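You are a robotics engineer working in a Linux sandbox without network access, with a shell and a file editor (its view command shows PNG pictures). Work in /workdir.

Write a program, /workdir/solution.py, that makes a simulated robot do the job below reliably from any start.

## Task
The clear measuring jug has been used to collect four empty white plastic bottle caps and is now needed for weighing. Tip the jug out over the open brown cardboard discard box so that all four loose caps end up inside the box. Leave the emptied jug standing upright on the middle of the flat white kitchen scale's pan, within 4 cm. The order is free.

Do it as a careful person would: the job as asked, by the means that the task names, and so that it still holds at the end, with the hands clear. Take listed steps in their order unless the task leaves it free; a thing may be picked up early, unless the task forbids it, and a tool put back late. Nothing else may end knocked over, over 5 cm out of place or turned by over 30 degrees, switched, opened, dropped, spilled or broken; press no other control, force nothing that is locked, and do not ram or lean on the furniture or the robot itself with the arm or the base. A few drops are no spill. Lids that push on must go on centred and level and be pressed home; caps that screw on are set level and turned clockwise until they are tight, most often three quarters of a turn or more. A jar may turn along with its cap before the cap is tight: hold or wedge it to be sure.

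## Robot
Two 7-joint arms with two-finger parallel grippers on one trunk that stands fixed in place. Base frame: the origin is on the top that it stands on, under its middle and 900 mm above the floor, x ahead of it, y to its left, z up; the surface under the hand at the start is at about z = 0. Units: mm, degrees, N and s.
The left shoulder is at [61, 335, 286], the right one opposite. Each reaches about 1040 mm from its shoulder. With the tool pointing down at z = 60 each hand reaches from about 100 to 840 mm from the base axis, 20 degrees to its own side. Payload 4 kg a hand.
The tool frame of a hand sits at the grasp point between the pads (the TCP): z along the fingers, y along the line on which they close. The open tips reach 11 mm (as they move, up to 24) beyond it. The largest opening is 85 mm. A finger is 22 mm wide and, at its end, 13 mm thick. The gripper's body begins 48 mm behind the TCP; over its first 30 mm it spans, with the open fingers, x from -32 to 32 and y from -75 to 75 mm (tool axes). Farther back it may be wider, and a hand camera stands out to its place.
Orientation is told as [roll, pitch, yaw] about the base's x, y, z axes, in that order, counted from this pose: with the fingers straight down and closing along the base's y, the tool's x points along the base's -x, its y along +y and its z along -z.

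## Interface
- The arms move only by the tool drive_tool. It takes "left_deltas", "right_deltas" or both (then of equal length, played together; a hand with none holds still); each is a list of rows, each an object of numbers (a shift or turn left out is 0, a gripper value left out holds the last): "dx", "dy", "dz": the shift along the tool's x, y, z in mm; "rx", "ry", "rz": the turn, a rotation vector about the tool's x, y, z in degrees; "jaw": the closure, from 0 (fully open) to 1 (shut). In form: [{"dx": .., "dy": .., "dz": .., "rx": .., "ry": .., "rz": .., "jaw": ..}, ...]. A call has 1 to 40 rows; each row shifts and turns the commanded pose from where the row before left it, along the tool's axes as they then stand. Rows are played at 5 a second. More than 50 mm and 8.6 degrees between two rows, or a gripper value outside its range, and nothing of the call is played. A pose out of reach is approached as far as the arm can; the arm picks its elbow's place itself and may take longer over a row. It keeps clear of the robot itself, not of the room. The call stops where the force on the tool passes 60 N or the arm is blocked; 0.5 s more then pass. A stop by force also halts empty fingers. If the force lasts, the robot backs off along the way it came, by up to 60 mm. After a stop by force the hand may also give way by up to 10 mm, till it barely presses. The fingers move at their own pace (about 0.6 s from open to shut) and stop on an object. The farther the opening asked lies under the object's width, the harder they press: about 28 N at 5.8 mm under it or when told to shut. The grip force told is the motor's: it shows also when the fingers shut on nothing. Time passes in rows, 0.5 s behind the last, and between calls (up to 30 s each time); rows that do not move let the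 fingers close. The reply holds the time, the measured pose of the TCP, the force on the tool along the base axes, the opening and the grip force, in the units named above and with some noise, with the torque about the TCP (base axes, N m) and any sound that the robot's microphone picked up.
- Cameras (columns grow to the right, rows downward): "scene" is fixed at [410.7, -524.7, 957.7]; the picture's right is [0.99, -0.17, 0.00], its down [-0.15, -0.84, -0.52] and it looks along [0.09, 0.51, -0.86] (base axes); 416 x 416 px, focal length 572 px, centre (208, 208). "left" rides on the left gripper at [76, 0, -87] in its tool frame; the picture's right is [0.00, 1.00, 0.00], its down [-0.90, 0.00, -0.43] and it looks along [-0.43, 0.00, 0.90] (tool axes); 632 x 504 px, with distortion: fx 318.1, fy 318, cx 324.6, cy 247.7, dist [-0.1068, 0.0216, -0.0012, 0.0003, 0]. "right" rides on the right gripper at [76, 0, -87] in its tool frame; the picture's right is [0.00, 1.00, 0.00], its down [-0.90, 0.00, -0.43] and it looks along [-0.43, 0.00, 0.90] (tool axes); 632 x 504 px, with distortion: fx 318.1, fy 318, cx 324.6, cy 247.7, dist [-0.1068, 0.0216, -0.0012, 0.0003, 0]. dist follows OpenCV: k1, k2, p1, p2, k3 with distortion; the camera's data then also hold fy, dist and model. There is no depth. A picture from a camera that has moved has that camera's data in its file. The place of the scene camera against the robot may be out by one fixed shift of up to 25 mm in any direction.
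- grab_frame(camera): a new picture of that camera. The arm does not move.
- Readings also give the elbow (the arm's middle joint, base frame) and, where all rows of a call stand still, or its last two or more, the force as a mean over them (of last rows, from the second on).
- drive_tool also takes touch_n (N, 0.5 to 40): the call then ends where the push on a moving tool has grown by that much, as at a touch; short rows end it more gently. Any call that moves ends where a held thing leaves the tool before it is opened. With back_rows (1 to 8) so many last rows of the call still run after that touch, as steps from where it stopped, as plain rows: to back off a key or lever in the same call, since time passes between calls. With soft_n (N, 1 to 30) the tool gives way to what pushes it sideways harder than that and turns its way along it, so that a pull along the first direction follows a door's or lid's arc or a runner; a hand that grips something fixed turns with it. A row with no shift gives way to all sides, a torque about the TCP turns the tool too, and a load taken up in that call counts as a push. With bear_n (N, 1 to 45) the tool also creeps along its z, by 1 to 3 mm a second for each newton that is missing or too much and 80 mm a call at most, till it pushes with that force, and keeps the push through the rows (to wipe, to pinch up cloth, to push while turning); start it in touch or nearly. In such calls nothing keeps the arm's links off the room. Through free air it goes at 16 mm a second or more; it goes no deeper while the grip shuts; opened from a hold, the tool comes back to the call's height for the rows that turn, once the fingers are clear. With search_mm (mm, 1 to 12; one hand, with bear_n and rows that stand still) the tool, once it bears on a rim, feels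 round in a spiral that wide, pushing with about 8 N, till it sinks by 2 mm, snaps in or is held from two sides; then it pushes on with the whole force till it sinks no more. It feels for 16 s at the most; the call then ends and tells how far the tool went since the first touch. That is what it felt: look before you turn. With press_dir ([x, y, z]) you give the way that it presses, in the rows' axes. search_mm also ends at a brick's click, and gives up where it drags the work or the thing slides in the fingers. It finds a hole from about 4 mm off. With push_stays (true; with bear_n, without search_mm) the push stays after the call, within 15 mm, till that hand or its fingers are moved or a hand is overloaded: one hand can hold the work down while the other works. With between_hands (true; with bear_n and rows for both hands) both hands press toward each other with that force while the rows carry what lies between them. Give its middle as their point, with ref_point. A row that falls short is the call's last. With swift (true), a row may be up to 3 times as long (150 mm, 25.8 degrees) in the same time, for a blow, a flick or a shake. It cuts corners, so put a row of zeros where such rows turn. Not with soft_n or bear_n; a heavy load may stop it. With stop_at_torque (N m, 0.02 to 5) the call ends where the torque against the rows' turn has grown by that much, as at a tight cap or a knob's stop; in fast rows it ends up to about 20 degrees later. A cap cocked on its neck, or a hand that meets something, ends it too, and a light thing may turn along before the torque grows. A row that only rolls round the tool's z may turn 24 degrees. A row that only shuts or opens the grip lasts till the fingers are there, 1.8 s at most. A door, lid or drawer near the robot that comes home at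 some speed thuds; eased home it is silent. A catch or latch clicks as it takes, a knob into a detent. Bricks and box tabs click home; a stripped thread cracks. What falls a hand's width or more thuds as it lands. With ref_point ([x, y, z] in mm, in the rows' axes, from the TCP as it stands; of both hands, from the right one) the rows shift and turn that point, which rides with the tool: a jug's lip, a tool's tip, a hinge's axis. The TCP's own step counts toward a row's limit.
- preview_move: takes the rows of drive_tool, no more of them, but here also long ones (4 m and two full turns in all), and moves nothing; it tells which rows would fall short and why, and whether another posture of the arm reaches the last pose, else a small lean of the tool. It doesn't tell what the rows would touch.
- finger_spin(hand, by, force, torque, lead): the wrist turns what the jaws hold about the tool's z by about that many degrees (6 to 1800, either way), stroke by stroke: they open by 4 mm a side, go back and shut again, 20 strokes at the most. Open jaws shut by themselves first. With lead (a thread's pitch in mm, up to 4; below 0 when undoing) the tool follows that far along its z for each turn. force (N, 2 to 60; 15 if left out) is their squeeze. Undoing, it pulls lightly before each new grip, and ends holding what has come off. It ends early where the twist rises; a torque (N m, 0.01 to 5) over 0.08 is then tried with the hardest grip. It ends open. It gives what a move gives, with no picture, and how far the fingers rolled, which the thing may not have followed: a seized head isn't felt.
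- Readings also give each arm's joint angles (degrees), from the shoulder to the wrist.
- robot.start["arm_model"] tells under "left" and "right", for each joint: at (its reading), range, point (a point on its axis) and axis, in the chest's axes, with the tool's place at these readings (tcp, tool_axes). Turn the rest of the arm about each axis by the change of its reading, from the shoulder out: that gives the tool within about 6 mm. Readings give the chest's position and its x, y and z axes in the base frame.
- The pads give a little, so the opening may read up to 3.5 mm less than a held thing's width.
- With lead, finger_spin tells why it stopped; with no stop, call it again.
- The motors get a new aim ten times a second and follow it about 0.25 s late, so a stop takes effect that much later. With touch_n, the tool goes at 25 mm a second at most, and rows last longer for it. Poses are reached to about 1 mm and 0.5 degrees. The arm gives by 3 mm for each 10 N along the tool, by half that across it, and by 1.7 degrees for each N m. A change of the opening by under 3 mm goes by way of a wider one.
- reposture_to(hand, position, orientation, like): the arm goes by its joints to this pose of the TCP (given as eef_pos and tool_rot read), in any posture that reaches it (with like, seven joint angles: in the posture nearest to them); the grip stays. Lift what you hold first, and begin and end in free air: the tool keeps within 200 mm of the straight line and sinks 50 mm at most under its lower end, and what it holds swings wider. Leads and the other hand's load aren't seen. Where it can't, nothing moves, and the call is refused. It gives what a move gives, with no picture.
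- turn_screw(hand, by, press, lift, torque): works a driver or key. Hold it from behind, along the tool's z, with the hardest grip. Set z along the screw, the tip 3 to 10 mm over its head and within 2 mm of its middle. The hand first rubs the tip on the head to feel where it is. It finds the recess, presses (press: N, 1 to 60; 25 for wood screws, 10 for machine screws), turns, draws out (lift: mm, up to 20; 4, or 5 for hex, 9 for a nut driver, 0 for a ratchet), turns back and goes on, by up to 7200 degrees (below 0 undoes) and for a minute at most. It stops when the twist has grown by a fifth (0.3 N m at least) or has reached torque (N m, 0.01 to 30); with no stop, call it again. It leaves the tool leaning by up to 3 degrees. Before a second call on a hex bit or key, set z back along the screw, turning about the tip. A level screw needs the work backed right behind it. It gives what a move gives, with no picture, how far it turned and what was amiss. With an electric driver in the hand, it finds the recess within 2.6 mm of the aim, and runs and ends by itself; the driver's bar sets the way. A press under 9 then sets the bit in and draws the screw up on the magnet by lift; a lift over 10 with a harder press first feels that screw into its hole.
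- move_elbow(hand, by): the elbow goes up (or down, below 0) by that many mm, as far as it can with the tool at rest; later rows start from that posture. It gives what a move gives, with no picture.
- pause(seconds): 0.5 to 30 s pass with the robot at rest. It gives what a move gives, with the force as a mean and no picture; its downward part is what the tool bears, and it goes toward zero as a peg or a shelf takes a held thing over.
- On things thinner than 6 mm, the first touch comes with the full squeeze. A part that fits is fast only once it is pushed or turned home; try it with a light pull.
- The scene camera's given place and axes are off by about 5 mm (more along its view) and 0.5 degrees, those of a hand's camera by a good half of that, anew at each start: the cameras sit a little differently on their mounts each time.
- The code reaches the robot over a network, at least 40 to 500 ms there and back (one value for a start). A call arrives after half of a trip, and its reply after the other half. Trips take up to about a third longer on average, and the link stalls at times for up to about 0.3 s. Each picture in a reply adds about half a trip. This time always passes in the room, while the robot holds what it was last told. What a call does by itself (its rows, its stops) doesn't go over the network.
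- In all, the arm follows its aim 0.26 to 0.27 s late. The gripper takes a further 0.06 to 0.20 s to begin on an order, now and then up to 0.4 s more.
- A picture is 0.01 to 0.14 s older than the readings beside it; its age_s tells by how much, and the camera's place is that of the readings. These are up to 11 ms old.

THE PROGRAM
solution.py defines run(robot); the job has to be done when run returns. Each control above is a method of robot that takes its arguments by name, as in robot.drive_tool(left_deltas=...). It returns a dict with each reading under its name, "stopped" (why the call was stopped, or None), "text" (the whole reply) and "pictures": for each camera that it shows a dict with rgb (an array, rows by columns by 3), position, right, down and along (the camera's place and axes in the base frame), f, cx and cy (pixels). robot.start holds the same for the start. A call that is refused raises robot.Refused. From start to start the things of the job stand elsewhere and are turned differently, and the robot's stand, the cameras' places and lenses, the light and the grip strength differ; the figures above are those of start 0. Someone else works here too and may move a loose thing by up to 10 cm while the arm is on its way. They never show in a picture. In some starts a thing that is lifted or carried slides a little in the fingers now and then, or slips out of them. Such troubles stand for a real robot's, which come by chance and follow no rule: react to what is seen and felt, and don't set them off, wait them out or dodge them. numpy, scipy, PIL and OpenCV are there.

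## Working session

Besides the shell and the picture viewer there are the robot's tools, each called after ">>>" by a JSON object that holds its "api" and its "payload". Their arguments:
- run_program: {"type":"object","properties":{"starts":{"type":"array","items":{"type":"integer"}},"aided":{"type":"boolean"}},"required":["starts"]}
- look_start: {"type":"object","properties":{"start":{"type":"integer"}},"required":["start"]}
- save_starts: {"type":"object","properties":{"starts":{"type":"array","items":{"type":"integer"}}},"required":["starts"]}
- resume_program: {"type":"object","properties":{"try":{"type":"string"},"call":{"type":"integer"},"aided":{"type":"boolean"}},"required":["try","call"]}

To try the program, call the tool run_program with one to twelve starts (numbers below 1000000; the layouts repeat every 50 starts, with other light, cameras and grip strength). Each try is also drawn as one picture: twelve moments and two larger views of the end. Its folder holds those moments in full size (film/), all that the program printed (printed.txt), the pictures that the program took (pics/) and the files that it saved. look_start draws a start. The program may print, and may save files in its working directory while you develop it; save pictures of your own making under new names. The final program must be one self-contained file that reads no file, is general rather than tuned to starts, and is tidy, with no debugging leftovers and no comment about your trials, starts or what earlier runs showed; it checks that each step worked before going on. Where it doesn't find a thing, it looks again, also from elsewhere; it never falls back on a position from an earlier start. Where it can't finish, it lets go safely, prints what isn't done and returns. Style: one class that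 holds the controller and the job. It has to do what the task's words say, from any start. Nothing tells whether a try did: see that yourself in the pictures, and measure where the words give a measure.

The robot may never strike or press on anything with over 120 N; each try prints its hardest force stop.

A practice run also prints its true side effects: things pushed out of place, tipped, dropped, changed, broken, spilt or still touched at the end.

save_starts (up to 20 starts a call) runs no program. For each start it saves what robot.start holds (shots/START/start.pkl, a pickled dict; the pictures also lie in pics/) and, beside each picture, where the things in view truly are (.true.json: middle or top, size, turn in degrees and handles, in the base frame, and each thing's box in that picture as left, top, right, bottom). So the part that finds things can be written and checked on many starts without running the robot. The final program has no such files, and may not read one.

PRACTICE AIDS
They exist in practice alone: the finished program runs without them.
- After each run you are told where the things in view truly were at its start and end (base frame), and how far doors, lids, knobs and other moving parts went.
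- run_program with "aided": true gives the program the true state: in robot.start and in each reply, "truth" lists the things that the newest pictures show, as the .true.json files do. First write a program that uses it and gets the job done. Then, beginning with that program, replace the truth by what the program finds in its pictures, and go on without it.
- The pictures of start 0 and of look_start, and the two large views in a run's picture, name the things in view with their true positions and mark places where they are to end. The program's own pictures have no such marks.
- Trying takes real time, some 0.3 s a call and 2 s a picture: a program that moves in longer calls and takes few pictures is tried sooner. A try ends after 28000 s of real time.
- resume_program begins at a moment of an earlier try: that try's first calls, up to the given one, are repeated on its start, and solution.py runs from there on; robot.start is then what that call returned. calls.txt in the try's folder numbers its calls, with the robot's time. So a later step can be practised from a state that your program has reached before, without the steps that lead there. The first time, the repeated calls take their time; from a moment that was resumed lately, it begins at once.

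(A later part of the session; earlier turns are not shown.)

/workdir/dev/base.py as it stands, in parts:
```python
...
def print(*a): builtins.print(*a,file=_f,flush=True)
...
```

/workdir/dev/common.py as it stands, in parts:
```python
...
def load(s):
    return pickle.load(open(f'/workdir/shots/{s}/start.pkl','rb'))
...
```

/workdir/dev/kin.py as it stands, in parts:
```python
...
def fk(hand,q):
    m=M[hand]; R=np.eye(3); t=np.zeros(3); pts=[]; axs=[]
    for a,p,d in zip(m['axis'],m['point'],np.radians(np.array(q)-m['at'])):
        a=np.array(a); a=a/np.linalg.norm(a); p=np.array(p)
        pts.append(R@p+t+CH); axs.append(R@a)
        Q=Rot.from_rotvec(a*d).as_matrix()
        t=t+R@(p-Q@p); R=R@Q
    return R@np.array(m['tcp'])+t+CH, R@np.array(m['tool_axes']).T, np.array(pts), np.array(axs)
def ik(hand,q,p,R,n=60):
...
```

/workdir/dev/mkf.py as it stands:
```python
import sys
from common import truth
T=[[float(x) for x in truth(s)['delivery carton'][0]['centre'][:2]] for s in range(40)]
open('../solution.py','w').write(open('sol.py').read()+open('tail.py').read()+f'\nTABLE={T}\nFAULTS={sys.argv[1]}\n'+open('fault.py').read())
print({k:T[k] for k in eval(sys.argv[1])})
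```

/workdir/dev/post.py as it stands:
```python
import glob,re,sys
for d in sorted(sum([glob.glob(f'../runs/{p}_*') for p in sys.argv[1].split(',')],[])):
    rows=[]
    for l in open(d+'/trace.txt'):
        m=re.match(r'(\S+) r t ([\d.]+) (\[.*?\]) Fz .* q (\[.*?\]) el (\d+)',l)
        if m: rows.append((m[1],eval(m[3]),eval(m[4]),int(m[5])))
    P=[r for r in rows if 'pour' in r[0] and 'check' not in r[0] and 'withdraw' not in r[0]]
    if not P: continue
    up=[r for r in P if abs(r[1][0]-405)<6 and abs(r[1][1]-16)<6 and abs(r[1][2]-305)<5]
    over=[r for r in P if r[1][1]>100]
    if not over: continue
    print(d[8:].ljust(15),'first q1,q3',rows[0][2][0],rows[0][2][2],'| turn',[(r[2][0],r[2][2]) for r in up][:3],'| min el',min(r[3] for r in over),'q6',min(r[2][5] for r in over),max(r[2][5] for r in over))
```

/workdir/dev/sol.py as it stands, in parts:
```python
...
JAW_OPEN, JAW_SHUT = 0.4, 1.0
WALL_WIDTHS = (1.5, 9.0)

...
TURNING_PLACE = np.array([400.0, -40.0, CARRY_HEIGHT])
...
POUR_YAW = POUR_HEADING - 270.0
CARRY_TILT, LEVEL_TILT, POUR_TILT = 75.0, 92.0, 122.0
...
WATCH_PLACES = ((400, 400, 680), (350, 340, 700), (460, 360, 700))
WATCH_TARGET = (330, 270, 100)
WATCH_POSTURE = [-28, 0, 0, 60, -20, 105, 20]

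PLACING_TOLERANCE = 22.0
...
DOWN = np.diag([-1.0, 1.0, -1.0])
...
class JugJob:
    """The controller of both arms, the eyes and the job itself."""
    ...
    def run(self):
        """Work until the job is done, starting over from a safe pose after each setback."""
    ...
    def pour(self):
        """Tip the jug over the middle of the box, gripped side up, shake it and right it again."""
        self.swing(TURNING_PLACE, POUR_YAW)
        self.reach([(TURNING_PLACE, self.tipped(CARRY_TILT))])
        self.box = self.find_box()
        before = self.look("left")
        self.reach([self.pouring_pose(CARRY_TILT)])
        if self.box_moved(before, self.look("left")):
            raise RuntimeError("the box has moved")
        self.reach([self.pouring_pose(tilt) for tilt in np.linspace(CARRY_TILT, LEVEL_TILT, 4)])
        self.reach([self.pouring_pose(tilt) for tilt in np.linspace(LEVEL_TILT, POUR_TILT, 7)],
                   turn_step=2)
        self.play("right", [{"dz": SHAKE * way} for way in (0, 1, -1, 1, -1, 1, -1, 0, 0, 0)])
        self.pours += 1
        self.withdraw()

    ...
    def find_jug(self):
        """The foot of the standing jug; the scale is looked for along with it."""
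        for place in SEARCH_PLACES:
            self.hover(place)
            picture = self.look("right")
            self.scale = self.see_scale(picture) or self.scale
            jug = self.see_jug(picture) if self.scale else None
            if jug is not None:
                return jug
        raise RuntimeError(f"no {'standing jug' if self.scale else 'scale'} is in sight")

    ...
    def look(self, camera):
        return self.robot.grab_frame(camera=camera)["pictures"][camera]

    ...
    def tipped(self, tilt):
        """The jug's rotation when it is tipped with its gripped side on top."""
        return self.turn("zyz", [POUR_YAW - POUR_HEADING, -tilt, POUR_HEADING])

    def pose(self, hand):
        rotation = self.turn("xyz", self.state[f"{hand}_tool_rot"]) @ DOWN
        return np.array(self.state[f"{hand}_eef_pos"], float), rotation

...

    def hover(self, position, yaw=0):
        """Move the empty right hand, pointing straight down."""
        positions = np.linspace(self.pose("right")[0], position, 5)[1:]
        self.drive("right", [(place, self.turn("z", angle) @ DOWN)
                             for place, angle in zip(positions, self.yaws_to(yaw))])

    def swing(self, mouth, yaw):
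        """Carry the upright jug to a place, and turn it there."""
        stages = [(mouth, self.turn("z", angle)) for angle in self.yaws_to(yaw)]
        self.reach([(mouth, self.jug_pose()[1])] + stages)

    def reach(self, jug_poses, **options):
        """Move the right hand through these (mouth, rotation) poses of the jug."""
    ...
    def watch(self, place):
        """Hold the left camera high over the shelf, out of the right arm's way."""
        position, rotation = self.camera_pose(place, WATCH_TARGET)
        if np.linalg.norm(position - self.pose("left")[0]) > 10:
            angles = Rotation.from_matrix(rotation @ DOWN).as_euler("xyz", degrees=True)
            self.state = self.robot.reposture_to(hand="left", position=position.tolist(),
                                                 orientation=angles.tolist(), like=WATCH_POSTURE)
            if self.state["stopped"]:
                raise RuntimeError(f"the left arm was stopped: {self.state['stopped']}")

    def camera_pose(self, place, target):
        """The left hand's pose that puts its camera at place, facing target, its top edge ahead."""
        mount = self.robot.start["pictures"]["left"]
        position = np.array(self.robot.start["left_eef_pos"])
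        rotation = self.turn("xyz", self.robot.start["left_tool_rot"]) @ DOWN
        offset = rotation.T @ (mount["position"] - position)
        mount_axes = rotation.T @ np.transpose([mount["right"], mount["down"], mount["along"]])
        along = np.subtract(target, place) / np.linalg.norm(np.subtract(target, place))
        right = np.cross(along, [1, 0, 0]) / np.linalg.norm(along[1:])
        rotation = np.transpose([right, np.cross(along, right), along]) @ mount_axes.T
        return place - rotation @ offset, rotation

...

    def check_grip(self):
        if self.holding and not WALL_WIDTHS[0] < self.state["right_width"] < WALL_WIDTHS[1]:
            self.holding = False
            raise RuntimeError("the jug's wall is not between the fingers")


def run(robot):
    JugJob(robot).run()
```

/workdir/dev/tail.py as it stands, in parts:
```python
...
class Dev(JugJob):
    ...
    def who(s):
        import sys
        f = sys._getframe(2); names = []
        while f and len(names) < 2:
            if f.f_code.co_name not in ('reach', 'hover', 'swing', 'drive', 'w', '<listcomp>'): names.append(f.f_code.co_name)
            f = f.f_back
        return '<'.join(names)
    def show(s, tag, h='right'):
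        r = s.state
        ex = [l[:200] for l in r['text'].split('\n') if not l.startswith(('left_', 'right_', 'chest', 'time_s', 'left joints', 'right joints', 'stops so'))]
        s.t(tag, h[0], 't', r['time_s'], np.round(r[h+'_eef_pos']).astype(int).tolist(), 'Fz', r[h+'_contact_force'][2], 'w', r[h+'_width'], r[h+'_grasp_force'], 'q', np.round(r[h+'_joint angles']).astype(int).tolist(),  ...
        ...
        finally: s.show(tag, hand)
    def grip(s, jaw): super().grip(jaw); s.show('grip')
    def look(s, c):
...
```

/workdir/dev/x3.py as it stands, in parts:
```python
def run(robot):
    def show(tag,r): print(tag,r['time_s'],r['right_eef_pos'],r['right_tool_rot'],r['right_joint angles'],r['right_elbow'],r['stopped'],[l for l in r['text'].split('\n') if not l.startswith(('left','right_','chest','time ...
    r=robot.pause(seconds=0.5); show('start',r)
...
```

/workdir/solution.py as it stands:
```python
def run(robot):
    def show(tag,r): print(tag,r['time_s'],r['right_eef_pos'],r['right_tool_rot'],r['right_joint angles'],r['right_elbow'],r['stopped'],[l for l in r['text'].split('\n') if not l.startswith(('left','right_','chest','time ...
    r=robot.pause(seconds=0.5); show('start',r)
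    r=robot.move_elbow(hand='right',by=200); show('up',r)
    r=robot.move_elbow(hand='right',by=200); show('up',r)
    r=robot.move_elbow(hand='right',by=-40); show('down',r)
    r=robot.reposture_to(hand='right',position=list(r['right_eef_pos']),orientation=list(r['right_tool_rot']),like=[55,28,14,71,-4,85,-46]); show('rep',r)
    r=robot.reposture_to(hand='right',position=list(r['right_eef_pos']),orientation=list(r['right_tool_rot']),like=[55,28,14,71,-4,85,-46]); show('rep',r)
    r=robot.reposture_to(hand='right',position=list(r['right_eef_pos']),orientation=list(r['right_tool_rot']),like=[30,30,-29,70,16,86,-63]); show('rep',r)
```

>>> {"api": "resume_program", "payload": {"try": "015_start324", "call": 15}}

```text
start 324: the program ran to its end; ended at 54 s after 7 calls; force stops 0; side effects: jug is still touched; picture: runs/016_start324/film.png
truly, at the start (base frame, mm): measuring jug middle [485.0, -65.0, 73.0], turned 180.0 degrees; delivery carton middle [466.0, 178.0, 75.0], turned 81.0 degrees; kitchen scale pan top [498.0, -255.0, 18.0], turned -90.0 degrees; bottle cap middle [519.0, -45.0, 12.0], turned -89.0 degrees; bottle cap middle [519.0, -85.0, 12.0], turned -92.0 degrees; bottle cap middle [480.0, -46.0, 12.0], turned -92.0 degrees; bottle cap middle [480.0, -85.0, 12.0], turned -89.0 degrees; bottle cap middle [494.0, -403.0, 190.0], turned -93.0 degrees; bottle cap middle [565.0, -397.0, 190.0], turned -90.0 degrees; bottle cap middle [492.0, -502.0, 190.0], turned -92.0 degrees; green tea bottle middle [494.0, -403.0, 97.0], turned -93.0 degrees; bottle cap middle [565.0, -504.0, 190.0], turned -89.0 degrees; bottle cap middle [495.0, 425.0, 196.0], turned -80.0 degrees; kitchen scale tare button middle [394.0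, -310.0, 19.0], slid to -0.0 (shut 0.0, open 2.0); kitchen scale middle [480.0, -255.0, 9.0], turned -90.0 degrees; green tea bottle middle [565.0, -397.0, 97.0], turned -90.0 degrees
truly, at the end (base frame, mm): measuring jug middle [414.0, -40.0, 260.0], turned -3.0 degrees; delivery carton middle [466.0, 178.0, 75.0], turned 81.0 degrees; kitchen scale pan top [498.0, -255.0, 18.0], turned -90.0 degrees; bottle cap middle [380.0, -58.0, 201.0], turned 89.0 degrees; bottle cap middle [381.0, -19.0, 201.0], turned 91.0 degrees; bottle cap middle [418.0, -59.0, 200.0], turned 91.0 degrees; bottle cap middle [420.0, -20.0, 200.0], turned 81.0 degrees; clear ticket flap middle [283.0, 45.0, -3.0], turned to -0.0 degrees (shut 0.0, open 105.0); green power key middle [395.0, 596.0, 320.0], slid to -0.0 (shut 0.0, open 4.0); price ticket middle [320.0, 27.0, -25.0], turned -90.0 degrees; bottle cap middle [495.0, 425.0, 196.0], turned -80.0 degrees; kitchen scale middle [480.0, -255.0, 9.0], turned -90.0 degrees; bottle cap middle [490.0, 512.0, 196.0], turned -95.0 degrees; price ticket middle [320.0, -238.0, -25.0], turned -90.0 degrees; kitchen scale tare button middle [394.0, -310.0, 19.0], slid to -0.0 (shut 0.0, open 2.0); bottle cap middle [574.0, 428.0, 196.0], turned -110.0 degrees
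truly, parts that move: kitchen scale tare button slides from 0 (shut) to 2 (open) mm: -0 at the start, -0 to -0 on the way, -0 at the end; green power key slides from 0 (shut) to 4 (open) mm: -0 at the start, -0 to -0 on the way, -0 at the end; clear ticket flap turns from 0 (shut) to 105 (open) degrees: -0 at the start, -0 to -0 on the way, -0 at the end
start 38.9 [404.7, 15.4, 306.3] [3.8, 0.3, 175.2] [34.7, 28.8, -20.6, 70.5, 12.1, 85.5, -59.3] [230.0, -221.1, 657.8] None []
up 40.8 [404.7, 15.4, 306.3] [3.8, 0.3, 175.2] [44.4, 27.3, -3.6, 71.0, 4.2, 84.7, -53.0] [200.7, -199.5, 657.7] None ['right hand out of reach, approached as far as the arm can: row 1']
up 42.1 [404.7, 15.4, 306.3] [3.8, 0.3, 175.2] [44.4, 27.3, -3.7, 70.9, 4.2, 84.7, -53.0] [201.6, -197.8, 660.7] None ['right hand out of reach, approached as far as the arm can: row 1']
down 45.1 [405.1, 15.6, 306.1] [3.7, -0.1, 175.2] [18.0, 37.4, -56.3, 69.5, 31.2, 91.5, -74.0] [302.7, -261.0, 623.5] None []
rep 49.6 [404.8, 16.1, 306.2] [3.8, -0.2, 175.2] [53.2, 27.4, 11.6, 71.0, -2.9, 85.0, -47.2] [182.6, -177.9, 658.2] None []
rep 50.8 [404.8, 16.0, 306.1] [3.7, -0.2, 175.2] [53.2, 27.4, 11.6, 71.1, -2.9, 84.9, -47.2] [183.7, -177.5, 658.6] None []
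rep 53.8 [405.0, 15.9, 305.6] [3.8, -0.3, 175.3] [31.8, 29.8, -25.7, 70.0, 14.2, 86.3, -60.9] [240.6, -224.0, 651.6] None []
```

```bash
cd /workdir/dev; cat kin.py | head -40
```

```text
from common import *
from scipy.spatial.transform import Rotation as Rot
M=load(0)['arm_model']; CH=np.array([0,0,286.])
def fk(hand,q):
    m=M[hand]; R=np.eye(3); t=np.zeros(3); pts=[]; axs=[]
    for a,p,d in zip(m['axis'],m['point'],np.radians(np.array(q)-m['at'])):
        a=np.array(a); a=a/np.linalg.norm(a); p=np.array(p)
        pts.append(R@p+t+CH); axs.append(R@a)
        Q=Rot.from_rotvec(a*d).as_matrix()
        t=t+R@(p-Q@p); R=R@Q
    return R@np.array(m['tcp'])+t+CH, R@np.array(m['tool_axes']).T, np.array(pts), np.array(axs)
def ik(hand,q,p,R,n=60):
    q=np.array(q,float); rg=np.array(M[hand]['range'])
    for _ in range(n):
        p0,R0,pts,axs=fk(hand,q)
        e=np.r_[(p-p0)/300,Rot.from_matrix(R@R0.T).as_rotvec()]
        if np.linalg.norm(e)<1e-4: break
        J=np.vstack([np.cross(axs,p0-pts).T/300,axs.T])
        dq=J.T@np.linalg.solve(J@J.T+1e-3*np.eye(6),e)
        dq*=min(1,0.3/np.abs(dq).max())
        q=np.clip(q+np.degrees(dq),rg[:,0],rg[:,1])
    return q,np.linalg.norm(e)
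R0=np.diag([-1.,1,-1])
def rz(a): return Rot.from_euler('z',a,degrees=True).as_matrix()
def ry(a): return Rot.from_euler('y',a,degrees=True).as_matrix()
def rx(a): return Rot.from_euler('x',a,degrees=True).as_matrix()
if __name__=='__main__':
    np.set_printoptions(precision=0,suppress=True,linewidth=200)
    hand='right'
    for box in [(450,240),(370,170),(520,300)]:
      for az in (55,90):
        q=np.array(M[hand]['at']); p,R,_,_=fk(hand,q)
        # tool yaw so that tool y or -y points along az
        yaw=az-90-180
        tgt=np.array([box[0]-0*np.cos(np.radians(az)),box[1],380])
        for s in np.linspace(0,1,30):
            q,e=ik(hand,q,p+(tgt-p)*s,rz(yaw*s)@R0)
        print('box',box,'az',az,q,round(e,3))
        h=np.array([np.cos(np.radians(az)),np.sin(np.radians(az)),0])
        for t in np.arange(0,136,5):
```

```bash
cd /workdir/dev; python - <<'E'
from kin import *
np.set_printoptions(precision=0,suppress=True,linewidth=200)
def dev(a,b):
    P=np.array([fk('right',np.add(a,np.subtract(b,a)*s))[0] for s in np.linspace(0,1,21)])
    L=np.linspace(P[0],P[-1],21); d=P-L
    return np.abs(d).max(0), P[:,0].max(), P[:,2].min()
S=[38,22,-2,55,1,102,140]
D=[dev(load(s)['right_joint angles'],S) for s in range(40)]
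print(np.max([d[0] for d in D],0),max(d[1] for d in D),min(d[2] for d in D))
for a in ([32,18,7,85,2,79,-31],[40,10,19,97,0,75,-26],[23,20,-5,83,-2,76,153],[-11,36,-62,76,28,83,132],[13,32,-60,54,28,107,120],[57,27,18,72,-6,84,-45]):
    print(a,dev(a,S))
T=[57,27,18,71,-6,85,-45]
for a in ([49,28,4,71,0,85,-50],[35,29,-21,70,12,86,-60],[18,37,-56,69,31,91,-74]): print(a,dev(a,T))
E
```

```text
[9. 6. 9.] 457.95224625139247 400.7860002737534
[32, 18, 7, 85, 2, 79, -31] (array([10.,  6.,  0.]), np.float64(451.1549940064844), np.float64(307.1389844512727))
[40, 10, 19, 97, 0, 75, -26] (array([15.,  6.,  1.]), np.float64(428.71244567219026), np.float64(301.76861560388807))
[23, 20, -5, 83, -2, 76, 153] (array([9., 4., 0.]), np.float64(457.3031760500367), np.float64(302.6754492399192))
[-11, 36, -62, 76, 28, 83, 132] (array([10.,  4., 25.]), np.float64(498.4020120495026), np.float64(301.8232638476371))
[13, 32, -60, 54, 28, 107, 120] (array([ 5.,  4., 15.]), np.float64(423.720439320176), np.float64(417.52529328142475))
[57, 27, 18, 72, -6, 84, -45] (array([3., 6., 2.]), np.float64(423.720439320176), np.float64(307.44080450258787))
[49, 28, 4, 71, 0, 85, -50] (array([0., 0., 1.]), np.float64(404.8617305087567), np.float64(299.6545256328705))
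[35, 29, -21, 70, 12, 86, -60] (array([2., 2., 8.]), np.float64(404.8617305087567), np.float64(302.5127939607827))
[18, 37, -56, 69, 31, 91, -74] (array([13.,  4., 29.]), np.float64(408.0426316540759), np.float64(282.2881117216285))
```

```bash
cd /workdir/dev; python - <<'E'
s=open('sol.py').read()
def rep(a,b):
    global s
    assert s.count(a)==1,(s.count(a),a)
    s=s.replace(a,b)
rep('''WATCH_POSTURE = [-28, 0, 0, 60, -20, 105, 20]
''','''
# Joint angles that hold the elbows high, clear of the furniture
SEARCH_POSTURE = [38, 22, 0, 55, 0, 102, 140]
TURNING_POSTURE = [57, 27, 18, 71, -6, 85, -45]
WATCH_POSTURE = [-28, 0, 0, 60, -20, 105, 20]
''')
rep('''        self.swing(TURNING_PLACE, POUR_YAW)
        self.reach([(TURNING_PLACE, self.tipped(CARRY_TILT))])''','''        self.swing(TURNING_PLACE, POUR_YAW)
        self.reposture("right", *self.pose("right"), TURNING_POSTURE)
        self.reach([(TURNING_PLACE, self.tipped(CARRY_TILT))])''')
rep('''            self.hover(place)
            picture = self.look("right")
            self.scale =''','''            self.reposture("right", place, DOWN, SEARCH_POSTURE)
            picture = self.look("right")
            self.scale =''')
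a=s.index('            angles = Rotation.from_matrix(rotation @ DOWN)'); b=s.index('    def camera_pose')
s=s[:a]+'''            self.reposture("left", position, rotation, WATCH_POSTURE)

    def reposture(self, hand, position, rotation, like):
        """Bring a hand to a pose by its joints, in the posture nearest to these joint angles."""
        angles = Rotation.from_matrix(rotation @ DOWN).as_euler("xyz", degrees=True)
        self.state = self.robot.reposture_to(hand=hand, position=[float(x) for x in position],
                                             orientation=angles.tolist(), like=like)
        self.check_grip()
        if self.state["stopped"]:
            raise RuntimeError(f"the {hand} arm was stopped: {self.state['stopped']}")

'''+s[b:]
rep('''    def hover(self, position, yaw=0):''','''    def hover(self, position, yaw):''')
open('sol.py','w').write(s)
t=open('tail.py').read()
t=t.replace("    def grip(s, jaw)","""    def reposture(s, hand, *a):
        tag = 'rep:' + s.who()
        try: return super().reposture(hand, *a)
        finally: s.show(tag, hand)
    def grip(s, jaw)""")
open('tail.py','w').write(t)
E
awk 'length>100{print FILENAME": "FNR": "length}' sol.py
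```

```text
(no output)
```

>>> {"api": "save_starts", "payload": {"starts": [324,500,511,522,533,604,615,626,637,708,719,730,801,812,823,834,905,916,927,938]}}

```text
shots/324: start.pkl, pics/000_scene.true.json, pics/000_right.true.json, pics/000_left.true.json
shots/500: start.pkl, pics/000_scene.true.json, pics/000_right.true.json, pics/000_left.true.json
shots/511: start.pkl, pics/000_scene.true.json, pics/000_right.true.json, pics/000_left.true.json
shots/522: start.pkl, pics/000_scene.true.json, pics/000_right.true.json, pics/000_left.true.json
shots/533: start.pkl, pics/000_scene.true.json, pics/000_right.true.json, pics/000_left.true.json
shots/604: start.pkl, pics/000_scene.true.json, pics/000_right.true.json, pics/000_left.true.json
shots/615: start.pkl, pics/000_scene.true.json, pics/000_right.true.json, pics/000_left.true.json
shots/626: start.pkl, pics/000_scene.true.json, pics/000_right.true.json, pics/000_left.true.json
shots/637: start.pkl, pics/000_scene.true.json, pics/000_right.true.json, pics/000_left.true.json
shots/708: start.pkl, pics/000_scene.true.json, pics/000_right.true.json, pics/000_left.true.json
shots/719: start.pkl, pics/000_scene.true.json, pics/000_right.true.json, pics/000_left.true.json
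shots/730: start.pkl, pics/000_scene.true.json, pics/000_right.true.json, pics/000_left.true.json
shots/801: start.pkl, pics/000_scene.true.json, pics/000_right.true.json, pics/000_left.true.json
shots/812: start.pkl, pics/000_scene.true.json, pics/000_right.true.json, pics/000_left.true.json
shots/823: start.pkl, pics/000_scene.true.json, pics/000_right.true.json, pics/000_left.true.json
shots/834: start.pkl, pics/000_scene.true.json, pics/000_right.true.json, pics/000_left.true.json
shots/905: start.pkl, pics/000_scene.true.json, pics/000_right.true.json, pics/000_left.true.json
shots/916: start.pkl, pics/000_scene.true.json, pics/000_right.true.json, pics/000_left.true.json
shots/927: start.pkl, pics/000_scene.true.json, pics/000_right.true.json, pics/000_left.true.json
shots/938: start.pkl, pics/000_scene.true.json, pics/000_right.true.json, pics/000_left.true.json
```

>>> {"api": "save_starts", "payload": {"starts": [1009,1020,1031,1102,1113,1124,1135,1206,1217,1228,1239,1310,1321,1332,1403,1414,1425,1436,1507,1518]}}

```text
shots/1009: start.pkl, pics/000_scene.true.json, pics/000_right.true.json, pics/000_left.true.json
shots/1020: start.pkl, pics/000_scene.true.json, pics/000_right.true.json, pics/000_left.true.json
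shots/1031: start.pkl, pics/000_scene.true.json, pics/000_right.true.json, pics/000_left.true.json
shots/1102: start.pkl, pics/000_scene.true.json, pics/000_right.true.json, pics/000_left.true.json
shots/1113: start.pkl, pics/000_scene.true.json, pics/000_right.true.json, pics/000_left.true.json
shots/1124: start.pkl, pics/000_scene.true.json, pics/000_right.true.json, pics/000_left.true.json
shots/1135: start.pkl, pics/000_scene.true.json, pics/000_right.true.json, pics/000_left.true.json
shots/1206: start.pkl, pics/000_scene.true.json, pics/000_right.true.json, pics/000_left.true.json
shots/1217: start.pkl, pics/000_scene.true.json, pics/000_right.true.json, pics/000_left.true.json
shots/1228: start.pkl, pics/000_scene.true.json, pics/000_right.true.json, pics/000_left.true.json
shots/1239: start.pkl, pics/000_scene.true.json, pics/000_right.true.json, pics/000_left.true.json
shots/1310: start.pkl, pics/000_scene.true.json, pics/000_right.true.json, pics/000_left.true.json
shots/1321: start.pkl, pics/000_scene.true.json, pics/000_right.true.json, pics/000_left.true.json
shots/1332: start.pkl, pics/000_scene.true.json, pics/000_right.true.json, pics/000_left.true.json
shots/1403: start.pkl, pics/000_scene.true.json, pics/000_right.true.json, pics/000_left.true.json
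shots/1414: start.pkl, pics/000_scene.true.json, pics/000_right.true.json, pics/000_left.true.json
shots/1425: start.pkl, pics/000_scene.true.json, pics/000_right.true.json, pics/000_left.true.json
shots/1436: start.pkl, pics/000_scene.true.json, pics/000_right.true.json, pics/000_left.true.json
shots/1507: start.pkl, pics/000_scene.true.json, pics/000_right.true.json, pics/000_left.true.json
shots/1518: start.pkl, pics/000_scene.true.json, pics/000_right.true.json, pics/000_left.true.json
```

```bash
cd /workdir/dev; grep -h "watch\| l t" ../runs/015_start309/trace.txt | head -3 | cut -c1-160; python - <<'E'
from kin import *
import os
from sol import JugJob, WATCH_PLACES, WATCH_TARGET, WATCH_POSTURE
np.set_printoptions(precision=0,suppress=True,linewidth=200)
S=sorted(int(x) for x in os.listdir('../shots'))
class Rb: pass
rows=[]
for s in S:
    r=load(s); j=JugJob.__new__(JugJob); j.robot=Rb(); j.robot.start=r
    p,R=j.camera_pose(np.array(WATCH_PLACES[0]),WATCH_TARGET)
    q,e=ik('left',WATCH_POSTURE,p,R)
    a=np.array(r['left_joint angles'])
    P=[fk('left',a+(q-a)*t) for t in np.linspace(0,1,21)]
    tcp=np.array([x[0] for x in P]); pts=np.array([x[2] for x in P])
    rows.append([s,*a[[0,1,2,4]],*r['left_eef_pos'],pts[0,3,1],pts[:,3,1].max(),pts[:,4:,1].max(),tcp[:,1].max(),max(tcp[:,0].max(),pts[:,:,0].max()),tcp[:,2].min(),*np.array(r['right_joint angles'])[[0,1,2]],*r['right_eef_pos']])
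R=np.array(rows); print('s lq1 q2 q3 q5 | pos | ely0 elymax wristy tcpy xmax zmin | rq1 q2 q3 | rpos'); print(R.min(0)); print(R.max(0))
print(R[np.argsort(-R[:,9])][:4]); print(R[np.argsort(R[:,16])][:5]); print(R[np.argsort(-R[:,12])][:3]); print(q)
E
```

```text
play<count_boxed l t 69.4 [488, 214, 415] Fz -0.1 w 85.3 0.1 q [-2, 6, -24, 84, 9, 73, -23] el 704
s lq1 q2 q3 q5 | pos | ely0 elymax wristy tcpy xmax zmin | rq1 q2 q3 | rpos
[   0.    7.  -30.  -30.   -0.  288.   95.  401.  298.  335.  440.  376.  355.  401.  -36.  -12.  -73.  317. -220.  401.]
[1518.  103.   10.   57.   26.  364.  317.  495.  529.  529.  442.  378.  400.  496.   98.   28.   58.  460.  -19.  482.]
[[ 730.  103.  -30.   57.   26.  333.  317.  422.  529.  529.  441.  376.  355.  422.   34.   28.   -8.  460.  -19.  401.]
 [1031.   82.  -14.   44.   10.  295.  234.  441.  427.  427.  440.  376.  355.  441.   38.   12.   -2.  369.  -74.  401.]
 [1425.   87.  -13.   48.   10.  302.  224.  438.  423.  423.  441.  376.  356.  438.   37.   11.   -2.  366.  -86.  401.]
 [   1.   73.  -13.   38.    8.  288.  242.  454.  421.  421.  441.  377.  356.  454.   32.   26.   -7.  458.  -43.  401.]]
[[1124.   26.    8.  -12.    2.  359.  114.  433.  309.  336.  441.  376.  390.  433.  -36.   18.  -73.  404. -220.  401.]
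 [ 324.   17.    8.  -22.    3.  358.  118.  401.  319.  336.  441.  376.  392.  401.  -33.   17.  -71.  406. -215.  401.]
 [  29.   85.  -10.   48.    8.  302.  224.  486.  402.  402.  441.  377.  355.  486.   14.   18.  -41.  371.  -61.  435.]
 [1403.   39.   -3.   11.    1.  321.  196.  422.  347.  347.  441.  377.  362.  422.   10.    8.  -29.  355. -124.  401.]
 [  12.   11.    7.  -26.    3.  352.  132.  401.  327.  336.  442.  377.  387.  401.    9.    7.  -29.  354. -128.  401.]]
[[  17.   30.   10.  -10.    2.  364.   95.  401.  299.  336.  440.  376.  400.  401.   27.    0.   -3.  335. -172.  401.]
 [   9.   18.    9.  -22.    3.  360.  111.  401.  316.  336.  441.  376.  394.  401.   31.    2.    1.  337. -167.  451.]
 [1009.   14.    8.  -26.    4.  358.  117.  401.  322.  337.  442.  377.  392.  401.   28.   -3.    1.  322. -194.  401.]]
[-29.  -6.   1.  66. -21. 108.  19.]
```

```bash
cd /workdir/dev; python - <<'E'
from common import *
import os
for s in sorted(int(x) for x in os.listdir('../shots')):
    q=load(s)['right_joint angles']
    if q[2]>15 or q[2]<-28: print(s,q)
E
python mkf.py "{24:('stop122',),30:('stop122',),29:('stop122',)}"
```

```text
12 [9.4, 7.4, -29.1, 82.3, 3.6, 91.2, 141.7]
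29 [13.7, 17.8, -41.1, 66.1, 11.8, 100.0, 128.7]
324 [-33.0, 17.4, -70.6, 80.3, 16.4, 93.6, 144.3]
1020 [8.0, 6.0, -28.8, 83.7, 2.9, 91.0, 143.4]
1124 [-35.5, 17.7, -73.3, 80.9, 16.9, 93.7, 144.1]
1239 [98.2, -11.6, 58.2, 89.7, 9.9, 96.4, 140.5]
1403 [10.0, 7.8, -29.2, 81.8, 3.8, 91.3, 141.1]
{24: [466.0, 178.0], 30: [377.0, 296.0], 29: [412.0, 298.0]}
```

>>> {"api": "run_program", "payload": {"starts": [324,730,29]}}

```text
start 324: the program ran to its end; ended at 119 s after 52 calls; force stops 0; side effects: none; picture: runs/019_start324/film.png
truly, at the start (base frame, mm): measuring jug middle [485.0, -65.0, 73.0], turned 180.0 degrees; delivery carton middle [466.0, 178.0, 75.0], turned 81.0 degrees; kitchen scale pan top [498.0, -255.0, 18.0], turned -90.0 degrees; bottle cap middle [519.0, -45.0, 12.0], turned -89.0 degrees; bottle cap middle [519.0, -85.0, 12.0], turned -92.0 degrees; bottle cap middle [480.0, -46.0, 12.0], turned -92.0 degrees; bottle cap middle [480.0, -85.0, 12.0], turned -89.0 degrees; bottle cap middle [494.0, -403.0, 190.0], turned -93.0 degrees; bottle cap middle [565.0, -397.0, 190.0], turned -90.0 degrees; bottle cap middle [492.0, -502.0, 190.0], turned -92.0 degrees; green tea bottle middle [494.0, -403.0, 97.0], turned -93.0 degrees; bottle cap middle [565.0, -504.0, 190.0], turned -89.0 degrees; bottle cap middle [495.0, 425.0, 196.0], turned -80.0 degrees; kitchen scale tare button middle [394.0, -310.0, 19.0], slid to -0.0 (shut 0.0, open 2.0); kitchen scale middle [480.0, -255.0, 9.0], turned -90.0 degrees; green tea bottle middle [565.0, -397.0, 97.0], turned -90.0 degrees
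truly, at the end (base frame, mm): measuring jug middle [511.0, -250.0, 91.0], turned 0.0 degrees; delivery carton middle [466.0, 178.0, 75.0], turned 81.0 degrees; kitchen scale pan top [498.0, -255.0, 18.0], turned -90.0 degrees; bottle cap middle [483.0, 87.0, 14.0], turned 10.0 degrees; bottle cap middle [448.0, 131.0, 14.0], turned -40.0 degrees; bottle cap middle [385.0, 90.0, 25.0], turned 69.0 degrees; bottle cap middle [417.0, 191.0, 14.0], turned -39.0 degrees; bottle cap middle [494.0, -403.0, 190.0], turned -93.0 degrees; bottle cap middle [565.0, -397.0, 190.0], turned -90.0 degrees; bottle cap middle [638.0, -406.0, 190.0], turned -88.0 degrees; kitchen scale middle [480.0, -255.0, 9.0], turned -90.0 degrees; green tea bottle middle [494.0, -403.0, 97.0], turned -93.0 degrees; green tea bottle middle [565.0, -397.0, 97.0], turned -90.0 degrees; kitchen scale tare button middle [394.0, -310.0, 19.0], slid to -0.0 (shut 0.0, open 2.0); green tea bottle middle [638.0, -406.0, 97.0], turned -88.0 degrees; green power key middle [395.0, 596.0, 320.0], slid to -0.0 (shut 0.0, open 4.0)
truly, parts that move: kitchen scale tare button slides from 0 (shut) to 2 (open) mm: -0 at the start, -0 to -0 on the way, -0 at the end; green power key slides from 0 (shut) to 4 (open) mm: -0 at the start, -0 to -0 on the way, -0 at the end; clear ticket flap turns from 0 (shut) to 105 (open) degrees: -0 at the start, -0 to -0 on the way, -0 at the end
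layout 24 fault ('stop122',)
Setback: fake stop
Done: the four caps are in the box and the empty jug stands on the scale.

start 730: the program ran to its end; ended at 93 s after 52 calls; force stops 0; side effects: none; picture: runs/019_start730/film.png
truly, at the start (base frame, mm): measuring jug middle [343.0, 72.0, 73.0], turned 3.0 degrees; delivery carton middle [377.0, 296.0, 75.0], turned 4.0 degrees; kitchen scale pan top [398.0, -155.0, 18.0], turned -90.0 degrees; bottle cap middle [310.0, 50.0, 12.0], turned 95.0 degrees; bottle cap middle [308.0, 89.0, 12.0], turned 91.0 degrees; bottle cap middle [349.0, 53.0, 12.0], turned 91.0 degrees; bottle cap middle [346.0, 92.0, 12.0], turned 94.0 degrees; bottle cap middle [395.0, 525.0, 196.0], turned -80.0 degrees; bottle cap middle [474.0, 528.0, 196.0], turned -110.0 degrees; bottle cap middle [465.0, -297.0, 190.0], turned -90.0 degrees; bottle cap middle [394.0, -303.0, 190.0], turned -93.0 degrees; bottle cap middle [538.0, -306.0, 190.0], turned -88.0 degrees; bottle cap middle [390.0, 612.0, 196.0], turned -95.0 degrees; bottle cap middle [470.0, 615.0, 196.0], turned -75.0 degrees; mint water bottle middle [395.0, 525.0, 101.0], turned -80.0 degrees; kitchen scale middle [380.0, -155.0, 9.0], turned -90.0 degrees
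truly, at the end (base frame, mm): measuring jug middle [386.0, -148.0, 91.0], turned 167.0 degrees; delivery carton middle [377.0, 296.0, 75.0], turned 4.0 degrees; kitchen scale pan top [398.0, -155.0, 18.0], turned -90.0 degrees; bottle cap middle [360.0, 274.0, 14.0], turned 53.0 degrees; bottle cap middle [331.0, 243.0, 26.0], turned 138.0 degrees; bottle cap middle [368.0, 235.0, 25.0], turned 151.0 degrees; bottle cap middle [432.0, 242.0, 25.0], turned -5.0 degrees; bottle cap middle [394.0, -303.0, 190.0], turned -93.0 degrees; bottle cap middle [465.0, -297.0, 190.0], turned -90.0 degrees; bottle cap middle [538.0, -306.0, 190.0], turned -88.0 degrees; kitchen scale middle [380.0, -155.0, 9.0], turned -90.0 degrees; green tea bottle middle [394.0, -303.0, 97.0], turned -93.0 degrees; green tea bottle middle [465.0, -297.0, 97.0], turned -90.0 degrees; kitchen scale tare button middle [294.0, -210.0, 19.0], slid to -0.0 (shut 0.0, open 2.0); green tea bottle middle [538.0, -306.0, 97.0], turned -88.0 degrees; price ticket middle [220.0, -138.0, -25.0], turned -90.0 degrees
truly, parts that move: clear ticket flap turns from 0 (shut) to 105 (open) degrees: -0 at the start, -0 to -0 on the way, -0 at the end; kitchen scale tare button slides from 0 (shut) to 2 (open) mm: -0 at the start, -0 to -0 on the way, -0 at the end
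layout 30 fault ('stop122',)
Setback: fake stop
Done: the four caps are in the box and the empty jug stands on the scale.

start 29: the program ran to its end; ended at 94 s after 52 calls; force stops 0; side effects: none; picture: runs/019_start29/film.png
truly, at the start (base frame, mm): measuring jug middle [510.0, 62.0, 73.0], turned 167.0 degrees; delivery carton middle [412.0, 298.0, 75.0], turned -90.0 degrees; kitchen scale pan top [398.0, -155.0, 18.0], turned -90.0 degrees; bottle cap middle [547.0, 74.0, 12.0], turned -102.0 degrees; bottle cap middle [538.0, 35.0, 12.0], turned -105.0 degrees; bottle cap middle [509.0, 83.0, 12.0], turned -105.0 degrees; bottle cap middle [500.0, 44.0, 12.0], turned -102.0 degrees; bottle cap middle [394.0, -303.0, 190.0], turned -93.0 degrees; bottle cap middle [465.0, -297.0, 190.0], turned -90.0 degrees; bottle cap middle [538.0, -306.0, 190.0], turned -88.0 degrees; bottle cap middle [392.0, -402.0, 190.0], turned -92.0 degrees; bottle cap middle [395.0, 525.0, 196.0], turned -80.0 degrees; green tea bottle middle [394.0, -303.0, 97.0], turned -93.0 degrees; bottle cap middle [465.0, -404.0, 190.0], turned -89.0 degrees; kitchen scale middle [380.0, -155.0, 9.0], turned -90.0 degrees; green tea bottle middle [465.0, -297.0, 97.0], turned -90.0 degrees
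truly, at the end (base frame, mm): measuring jug middle [414.0, -153.0, 91.0], turned -17.0 degrees; delivery carton middle [412.0, 298.0, 75.0], turned -90.0 degrees; kitchen scale pan top [398.0, -155.0, 18.0], turned -90.0 degrees; bottle cap middle [475.0, 218.0, 14.0], turned 63.0 degrees; bottle cap middle [397.0, 206.0, 14.0], turned 156.0 degrees; bottle cap middle [364.0, 261.0, 14.0], turned 61.0 degrees; bottle cap middle [356.0, 201.0, 14.0], turned 66.0 degrees; bottle cap middle [394.0, -303.0, 190.0], turned -93.0 degrees; bottle cap middle [465.0, -297.0, 190.0], turned -90.0 degrees; bottle cap middle [538.0, -306.0, 190.0], turned -88.0 degrees; kitchen scale middle [380.0, -155.0, 9.0], turned -90.0 degrees; green tea bottle middle [394.0, -303.0, 97.0], turned -93.0 degrees; green tea bottle middle [465.0, -297.0, 97.0], turned -90.0 degrees; kitchen scale tare button middle [294.0, -210.0, 19.0], slid to -0.0 (shut 0.0, open 2.0); green tea bottle middle [538.0, -306.0, 97.0], turned -88.0 degrees; green tea bottle middle [392.0, -402.0, 97.0], turned -92.0 degrees
truly, parts that move: kitchen scale tare button slides from 0 (shut) to 2 (open) mm: -0 at the start, -0 to -0 on the way, -0 at the end; clear ticket flap turns from 0 (shut) to 105 (open) degrees: -0 at the start, -0 to -0 on the way, -0 at the end; green power key slides from 0 (shut) to 4 (open) mm: -0 at the start, -0 to -0 on the way, -0 at the end
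layout 29 fault ('stop122',)
Setback: fake stop
Done: the four caps are in the box and the empty jug stands on the scale.
```

```bash
cd /workdir/dev; python post.py 019; grep -h "^rep" ../runs/019_*/trace.txt | cut -c1-170; grep -h " w [6-9]\.[0-9] " ../runs/01[2-9]_*/trace.txt | cut -c1-100; grep -c "leant\|hardest" ../runs/019_*/trace.txt; cat sol.py tail.py > ../solution.py
```

```text
019_start29     first q1,q3 37 -5 | turn [(57, 18), (57, 18), (57, 19)] | min el 461 q6 32 102
019_start324    first q1,q3 37 -4 | turn [(58, 19), (58, 19), (52, 9)] | min el 469 q6 44 107
019_start730    first q1,q3 37 -5 | turn [(60, 22), (58, 20), (62, 26)] | min el 468 q6 28 104
rep:watch<find_box l t 7.2 [356, 378, 576] Fz -0.4 w 85.1 0.0 q [-25, -6, 4, 66, -20, 108, 18] el 703
rep:find_jug<find_jug r t 10.2 [420, -30, 430] Fz -0.7 w 85.3 0.0 q [37, 23, -5, 55, 2, 102, 139] el 672
rep:pour<pour r t 34.0 [405, 15, 306] Fz -2.1 w 3.7 28.4 q [57, 28, 18, 71, -5, 85, -45] el 660
rep:pour<pour r t 54.8 [405, 16, 304] Fz -2.4 w 3.7 28.3 q [57, 28, 19, 71, -6, 85, -45] el 655
rep:watch<count_boxed l t 82.8 [355, 378, 577] Fz 1.0 w 85.1 0.2 q [-26, -6, 3, 66, -20, 108, 19] el 703
rep:watch<find_box l t 7.2 [355, 376, 577] Fz -0.5 w 85.2 0.0 q [-24, -6, 4, 66, -20, 108, 18] el 703
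rep:find_jug<find_jug r t 12.6 [420, -30, 430] Fz 0.7 w 84.9 0.0 q [37, 23, -4, 55, 1, 102, 139] el 673
rep:pour<pour r t 41.7 [405, 16, 305] Fz -1.9 w 5.1 37.9 q [58, 28, 19, 71, -6, 85, -45] el 656
rep:pour<pour r t 66.4 [404, 16, 305] Fz -1.6 w 4.8 37.8 q [58, 28, 18, 71, -6, 85, -45] el 656
rep:watch<count_boxed l t 102.6 [355, 376, 576] Fz 0.3 w 85.2 0.1 q [-30, -6, 0, 66, -21, 108, 19] el 703
rep:watch<find_box l t 6.8 [355, 376, 576] Fz 0.6 w 85.2 0.1 q [-22, -7, 6, 66, -20, 108, 18] el 705
rep:find_jug<find_jug r t 8.4 [420, -30, 430] Fz -1.3 w 85.1 0.1 q [37, 23, -5, 56, 2, 102, 139] el 676
rep:pour<pour r t 32.7 [406, 18, 307] Fz -0.8 w 4.7 32.3 q [58, 28, 20, 71, -6, 85, -44] el 652
rep:pour<pour r t 54.2 [406, 17, 304] Fz -1.6 w 4.0 31.9 q [58, 28, 19, 71, -6, 85, -44] el 655
rep:watch<count_boxed l t 82.1 [355, 376, 576] Fz -0.1 w 85.2 0.1 q [-25, -7, 4, 66, -20, 108, 18] el 704
play<pick_up r t 29.7 [498, -127, 145] Fz -1.1 w 8.6 6.1 q [-10, 45, -56, 93, 38, 61, 124] el 591
../runs/019_start29/trace.txt:0
../runs/019_start324/trace.txt:0
../runs/019_start730/trace.txt:0
```

```bash
cd /workdir/dev; python - <<'E'
import glob,re,pickle,numpy as np
W=[]
for d in sorted(glob.glob('../runs/0*/trace.txt')):
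    for l in open(d):
        m=re.search(r'^(\S+) r t ([\d.]+) .* w ([\d.-]+) ([\d.-]+) q',l)
        if m and float(m[3])<30: W.append((float(m[3]),float(m[4]),d[8:-10],m[1],m[2]))
for d in sorted(glob.glob('../runs/00[5-7]*/log.pkl')):
    for t,r in pickle.load(open(d,'rb')):
        if 'right_width' in r and r['right_width']<30: W.append((r['right_width'],r['right_grasp_force'],d[8:-8],t,r['time_s']))
print(len(W)); W.sort(); print(W[:4]); print(W[-6:]); print(sorted(W,key=lambda w:w[1])[:8])
E
```

```text
1493
[(2.6, 29.6, '009_start4060', 'find_scale<put_on_scale', '67.1'), (2.6, 29.9, '009_start4060', 'pour<work', '37.0'), (2.6, 29.9, '009_start4060', 'put_on_scale<work', '68.9'), (2.6, 30.0, '009_start4060', 'pour<work', '47.0')]
[(5.6, 40.2, '009_start6062', 'check_pour<work', '61.4'), (5.6, 40.2, '009_start6062', 'put_on_scale<work', '69.6'), (5.6, 40.3, '009_start6062', 'pour<work', '51.8'), (5.6, 40.4, '009_start6062', 'pour<work', '39.0'), (5.6, 40.5, '009_start6062', 'withdraw<pour', '56.8'), (8.6, 6.1, '015_start324', 'play<pick_up', '29.7')]
[(8.6, 6.1, '015_start324', 'play<pick_up', '29.7'), (3.3, 16.3, '014_start205', 'check_pour<work', '30.6'), (3.0, 16.4, '009_start9065', 'pour<work', '37.2'), (3.3, 16.4, '014_start205', 'put_on_scale<work', '49.3'), (4.0, 16.4, '008_start51', 'check_pour<work', '53.7'), (3.3, 16.5, '014_start205', 'pick_up<work', '23.6'), (4.0, 16.5, '008_start51', 'set_down<put_on_scale', '67.2'), (3.0, 16.6, '009_start9065', 'put_on_scale<work', '65.7')]
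```

```bash
cd /workdir/dev; python - <<'E'
s=open('sol.py').read()
def rep(a,b):
    global s
    assert s.count(a)==1,(s.count(a),a)
    s=s.replace(a,b)
a=s.index('    def check_grip(self):'); b=s.index('\n\ndef run(robot)')
s=s[:a]+'''    def check_grip(self):
        """Make sure of the jug in the hand; a doubtful opening is read again once it is steady."""
        def pinched(state):
            return WALL_WIDTHS[0] < state["right_width"] < WALL_WIDTHS[1]

        if self.holding and not pinched(self.state) and not pinched(self.robot.pause(seconds=1)):
            self.holding = False
            raise RuntimeError("the jug's wall is not between the fingers")
'''+s[b:]
rep("WALL_WIDTHS = (1.5, 9.0)","WALL_WIDTHS = (1.2, 9.0)")
open('sol.py','w').write(s)
E
awk 'length>100{print FILENAME": "FNR": "length}' sol.py; tail -30 sol.py; cat sol.py tail.py > ../solution.py
```

```text
            rows[0]["jaw"] = jaw
        return self.play(hand, rows, **options)

    def play(self, hand, rows, **options):
        """Play rows on a hand; a stop is a setback unless it is the touch that was asked for."""
        for first in range(0, len(rows), 40):
            deltas = {f"{hand}_deltas": rows[first:first + 40]}
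            self.state = self.robot.drive_tool(**deltas, **options)
            self.check_grip()
            if self.state["stopped"]:
                if "touch_n" in options:
                    return True
                raise RuntimeError(f"the {hand} arm was stopped: {self.state['stopped']}")
        return False

    def grip(self, jaw):
        self.state = self.robot.drive_tool(right_deltas=[{"jaw": jaw}])

    def check_grip(self):
        """Make sure of the jug in the hand; a doubtful opening is read again once it is steady."""
        def pinched(state):
            return WALL_WIDTHS[0] < state["right_width"] < WALL_WIDTHS[1]

        if self.holding and not pinched(self.state) and not pinched(self.robot.pause(seconds=1)):
            self.holding = False
            raise RuntimeError("the jug's wall is not between the fingers")


def run(robot):
    JugJob(robot).run()
```

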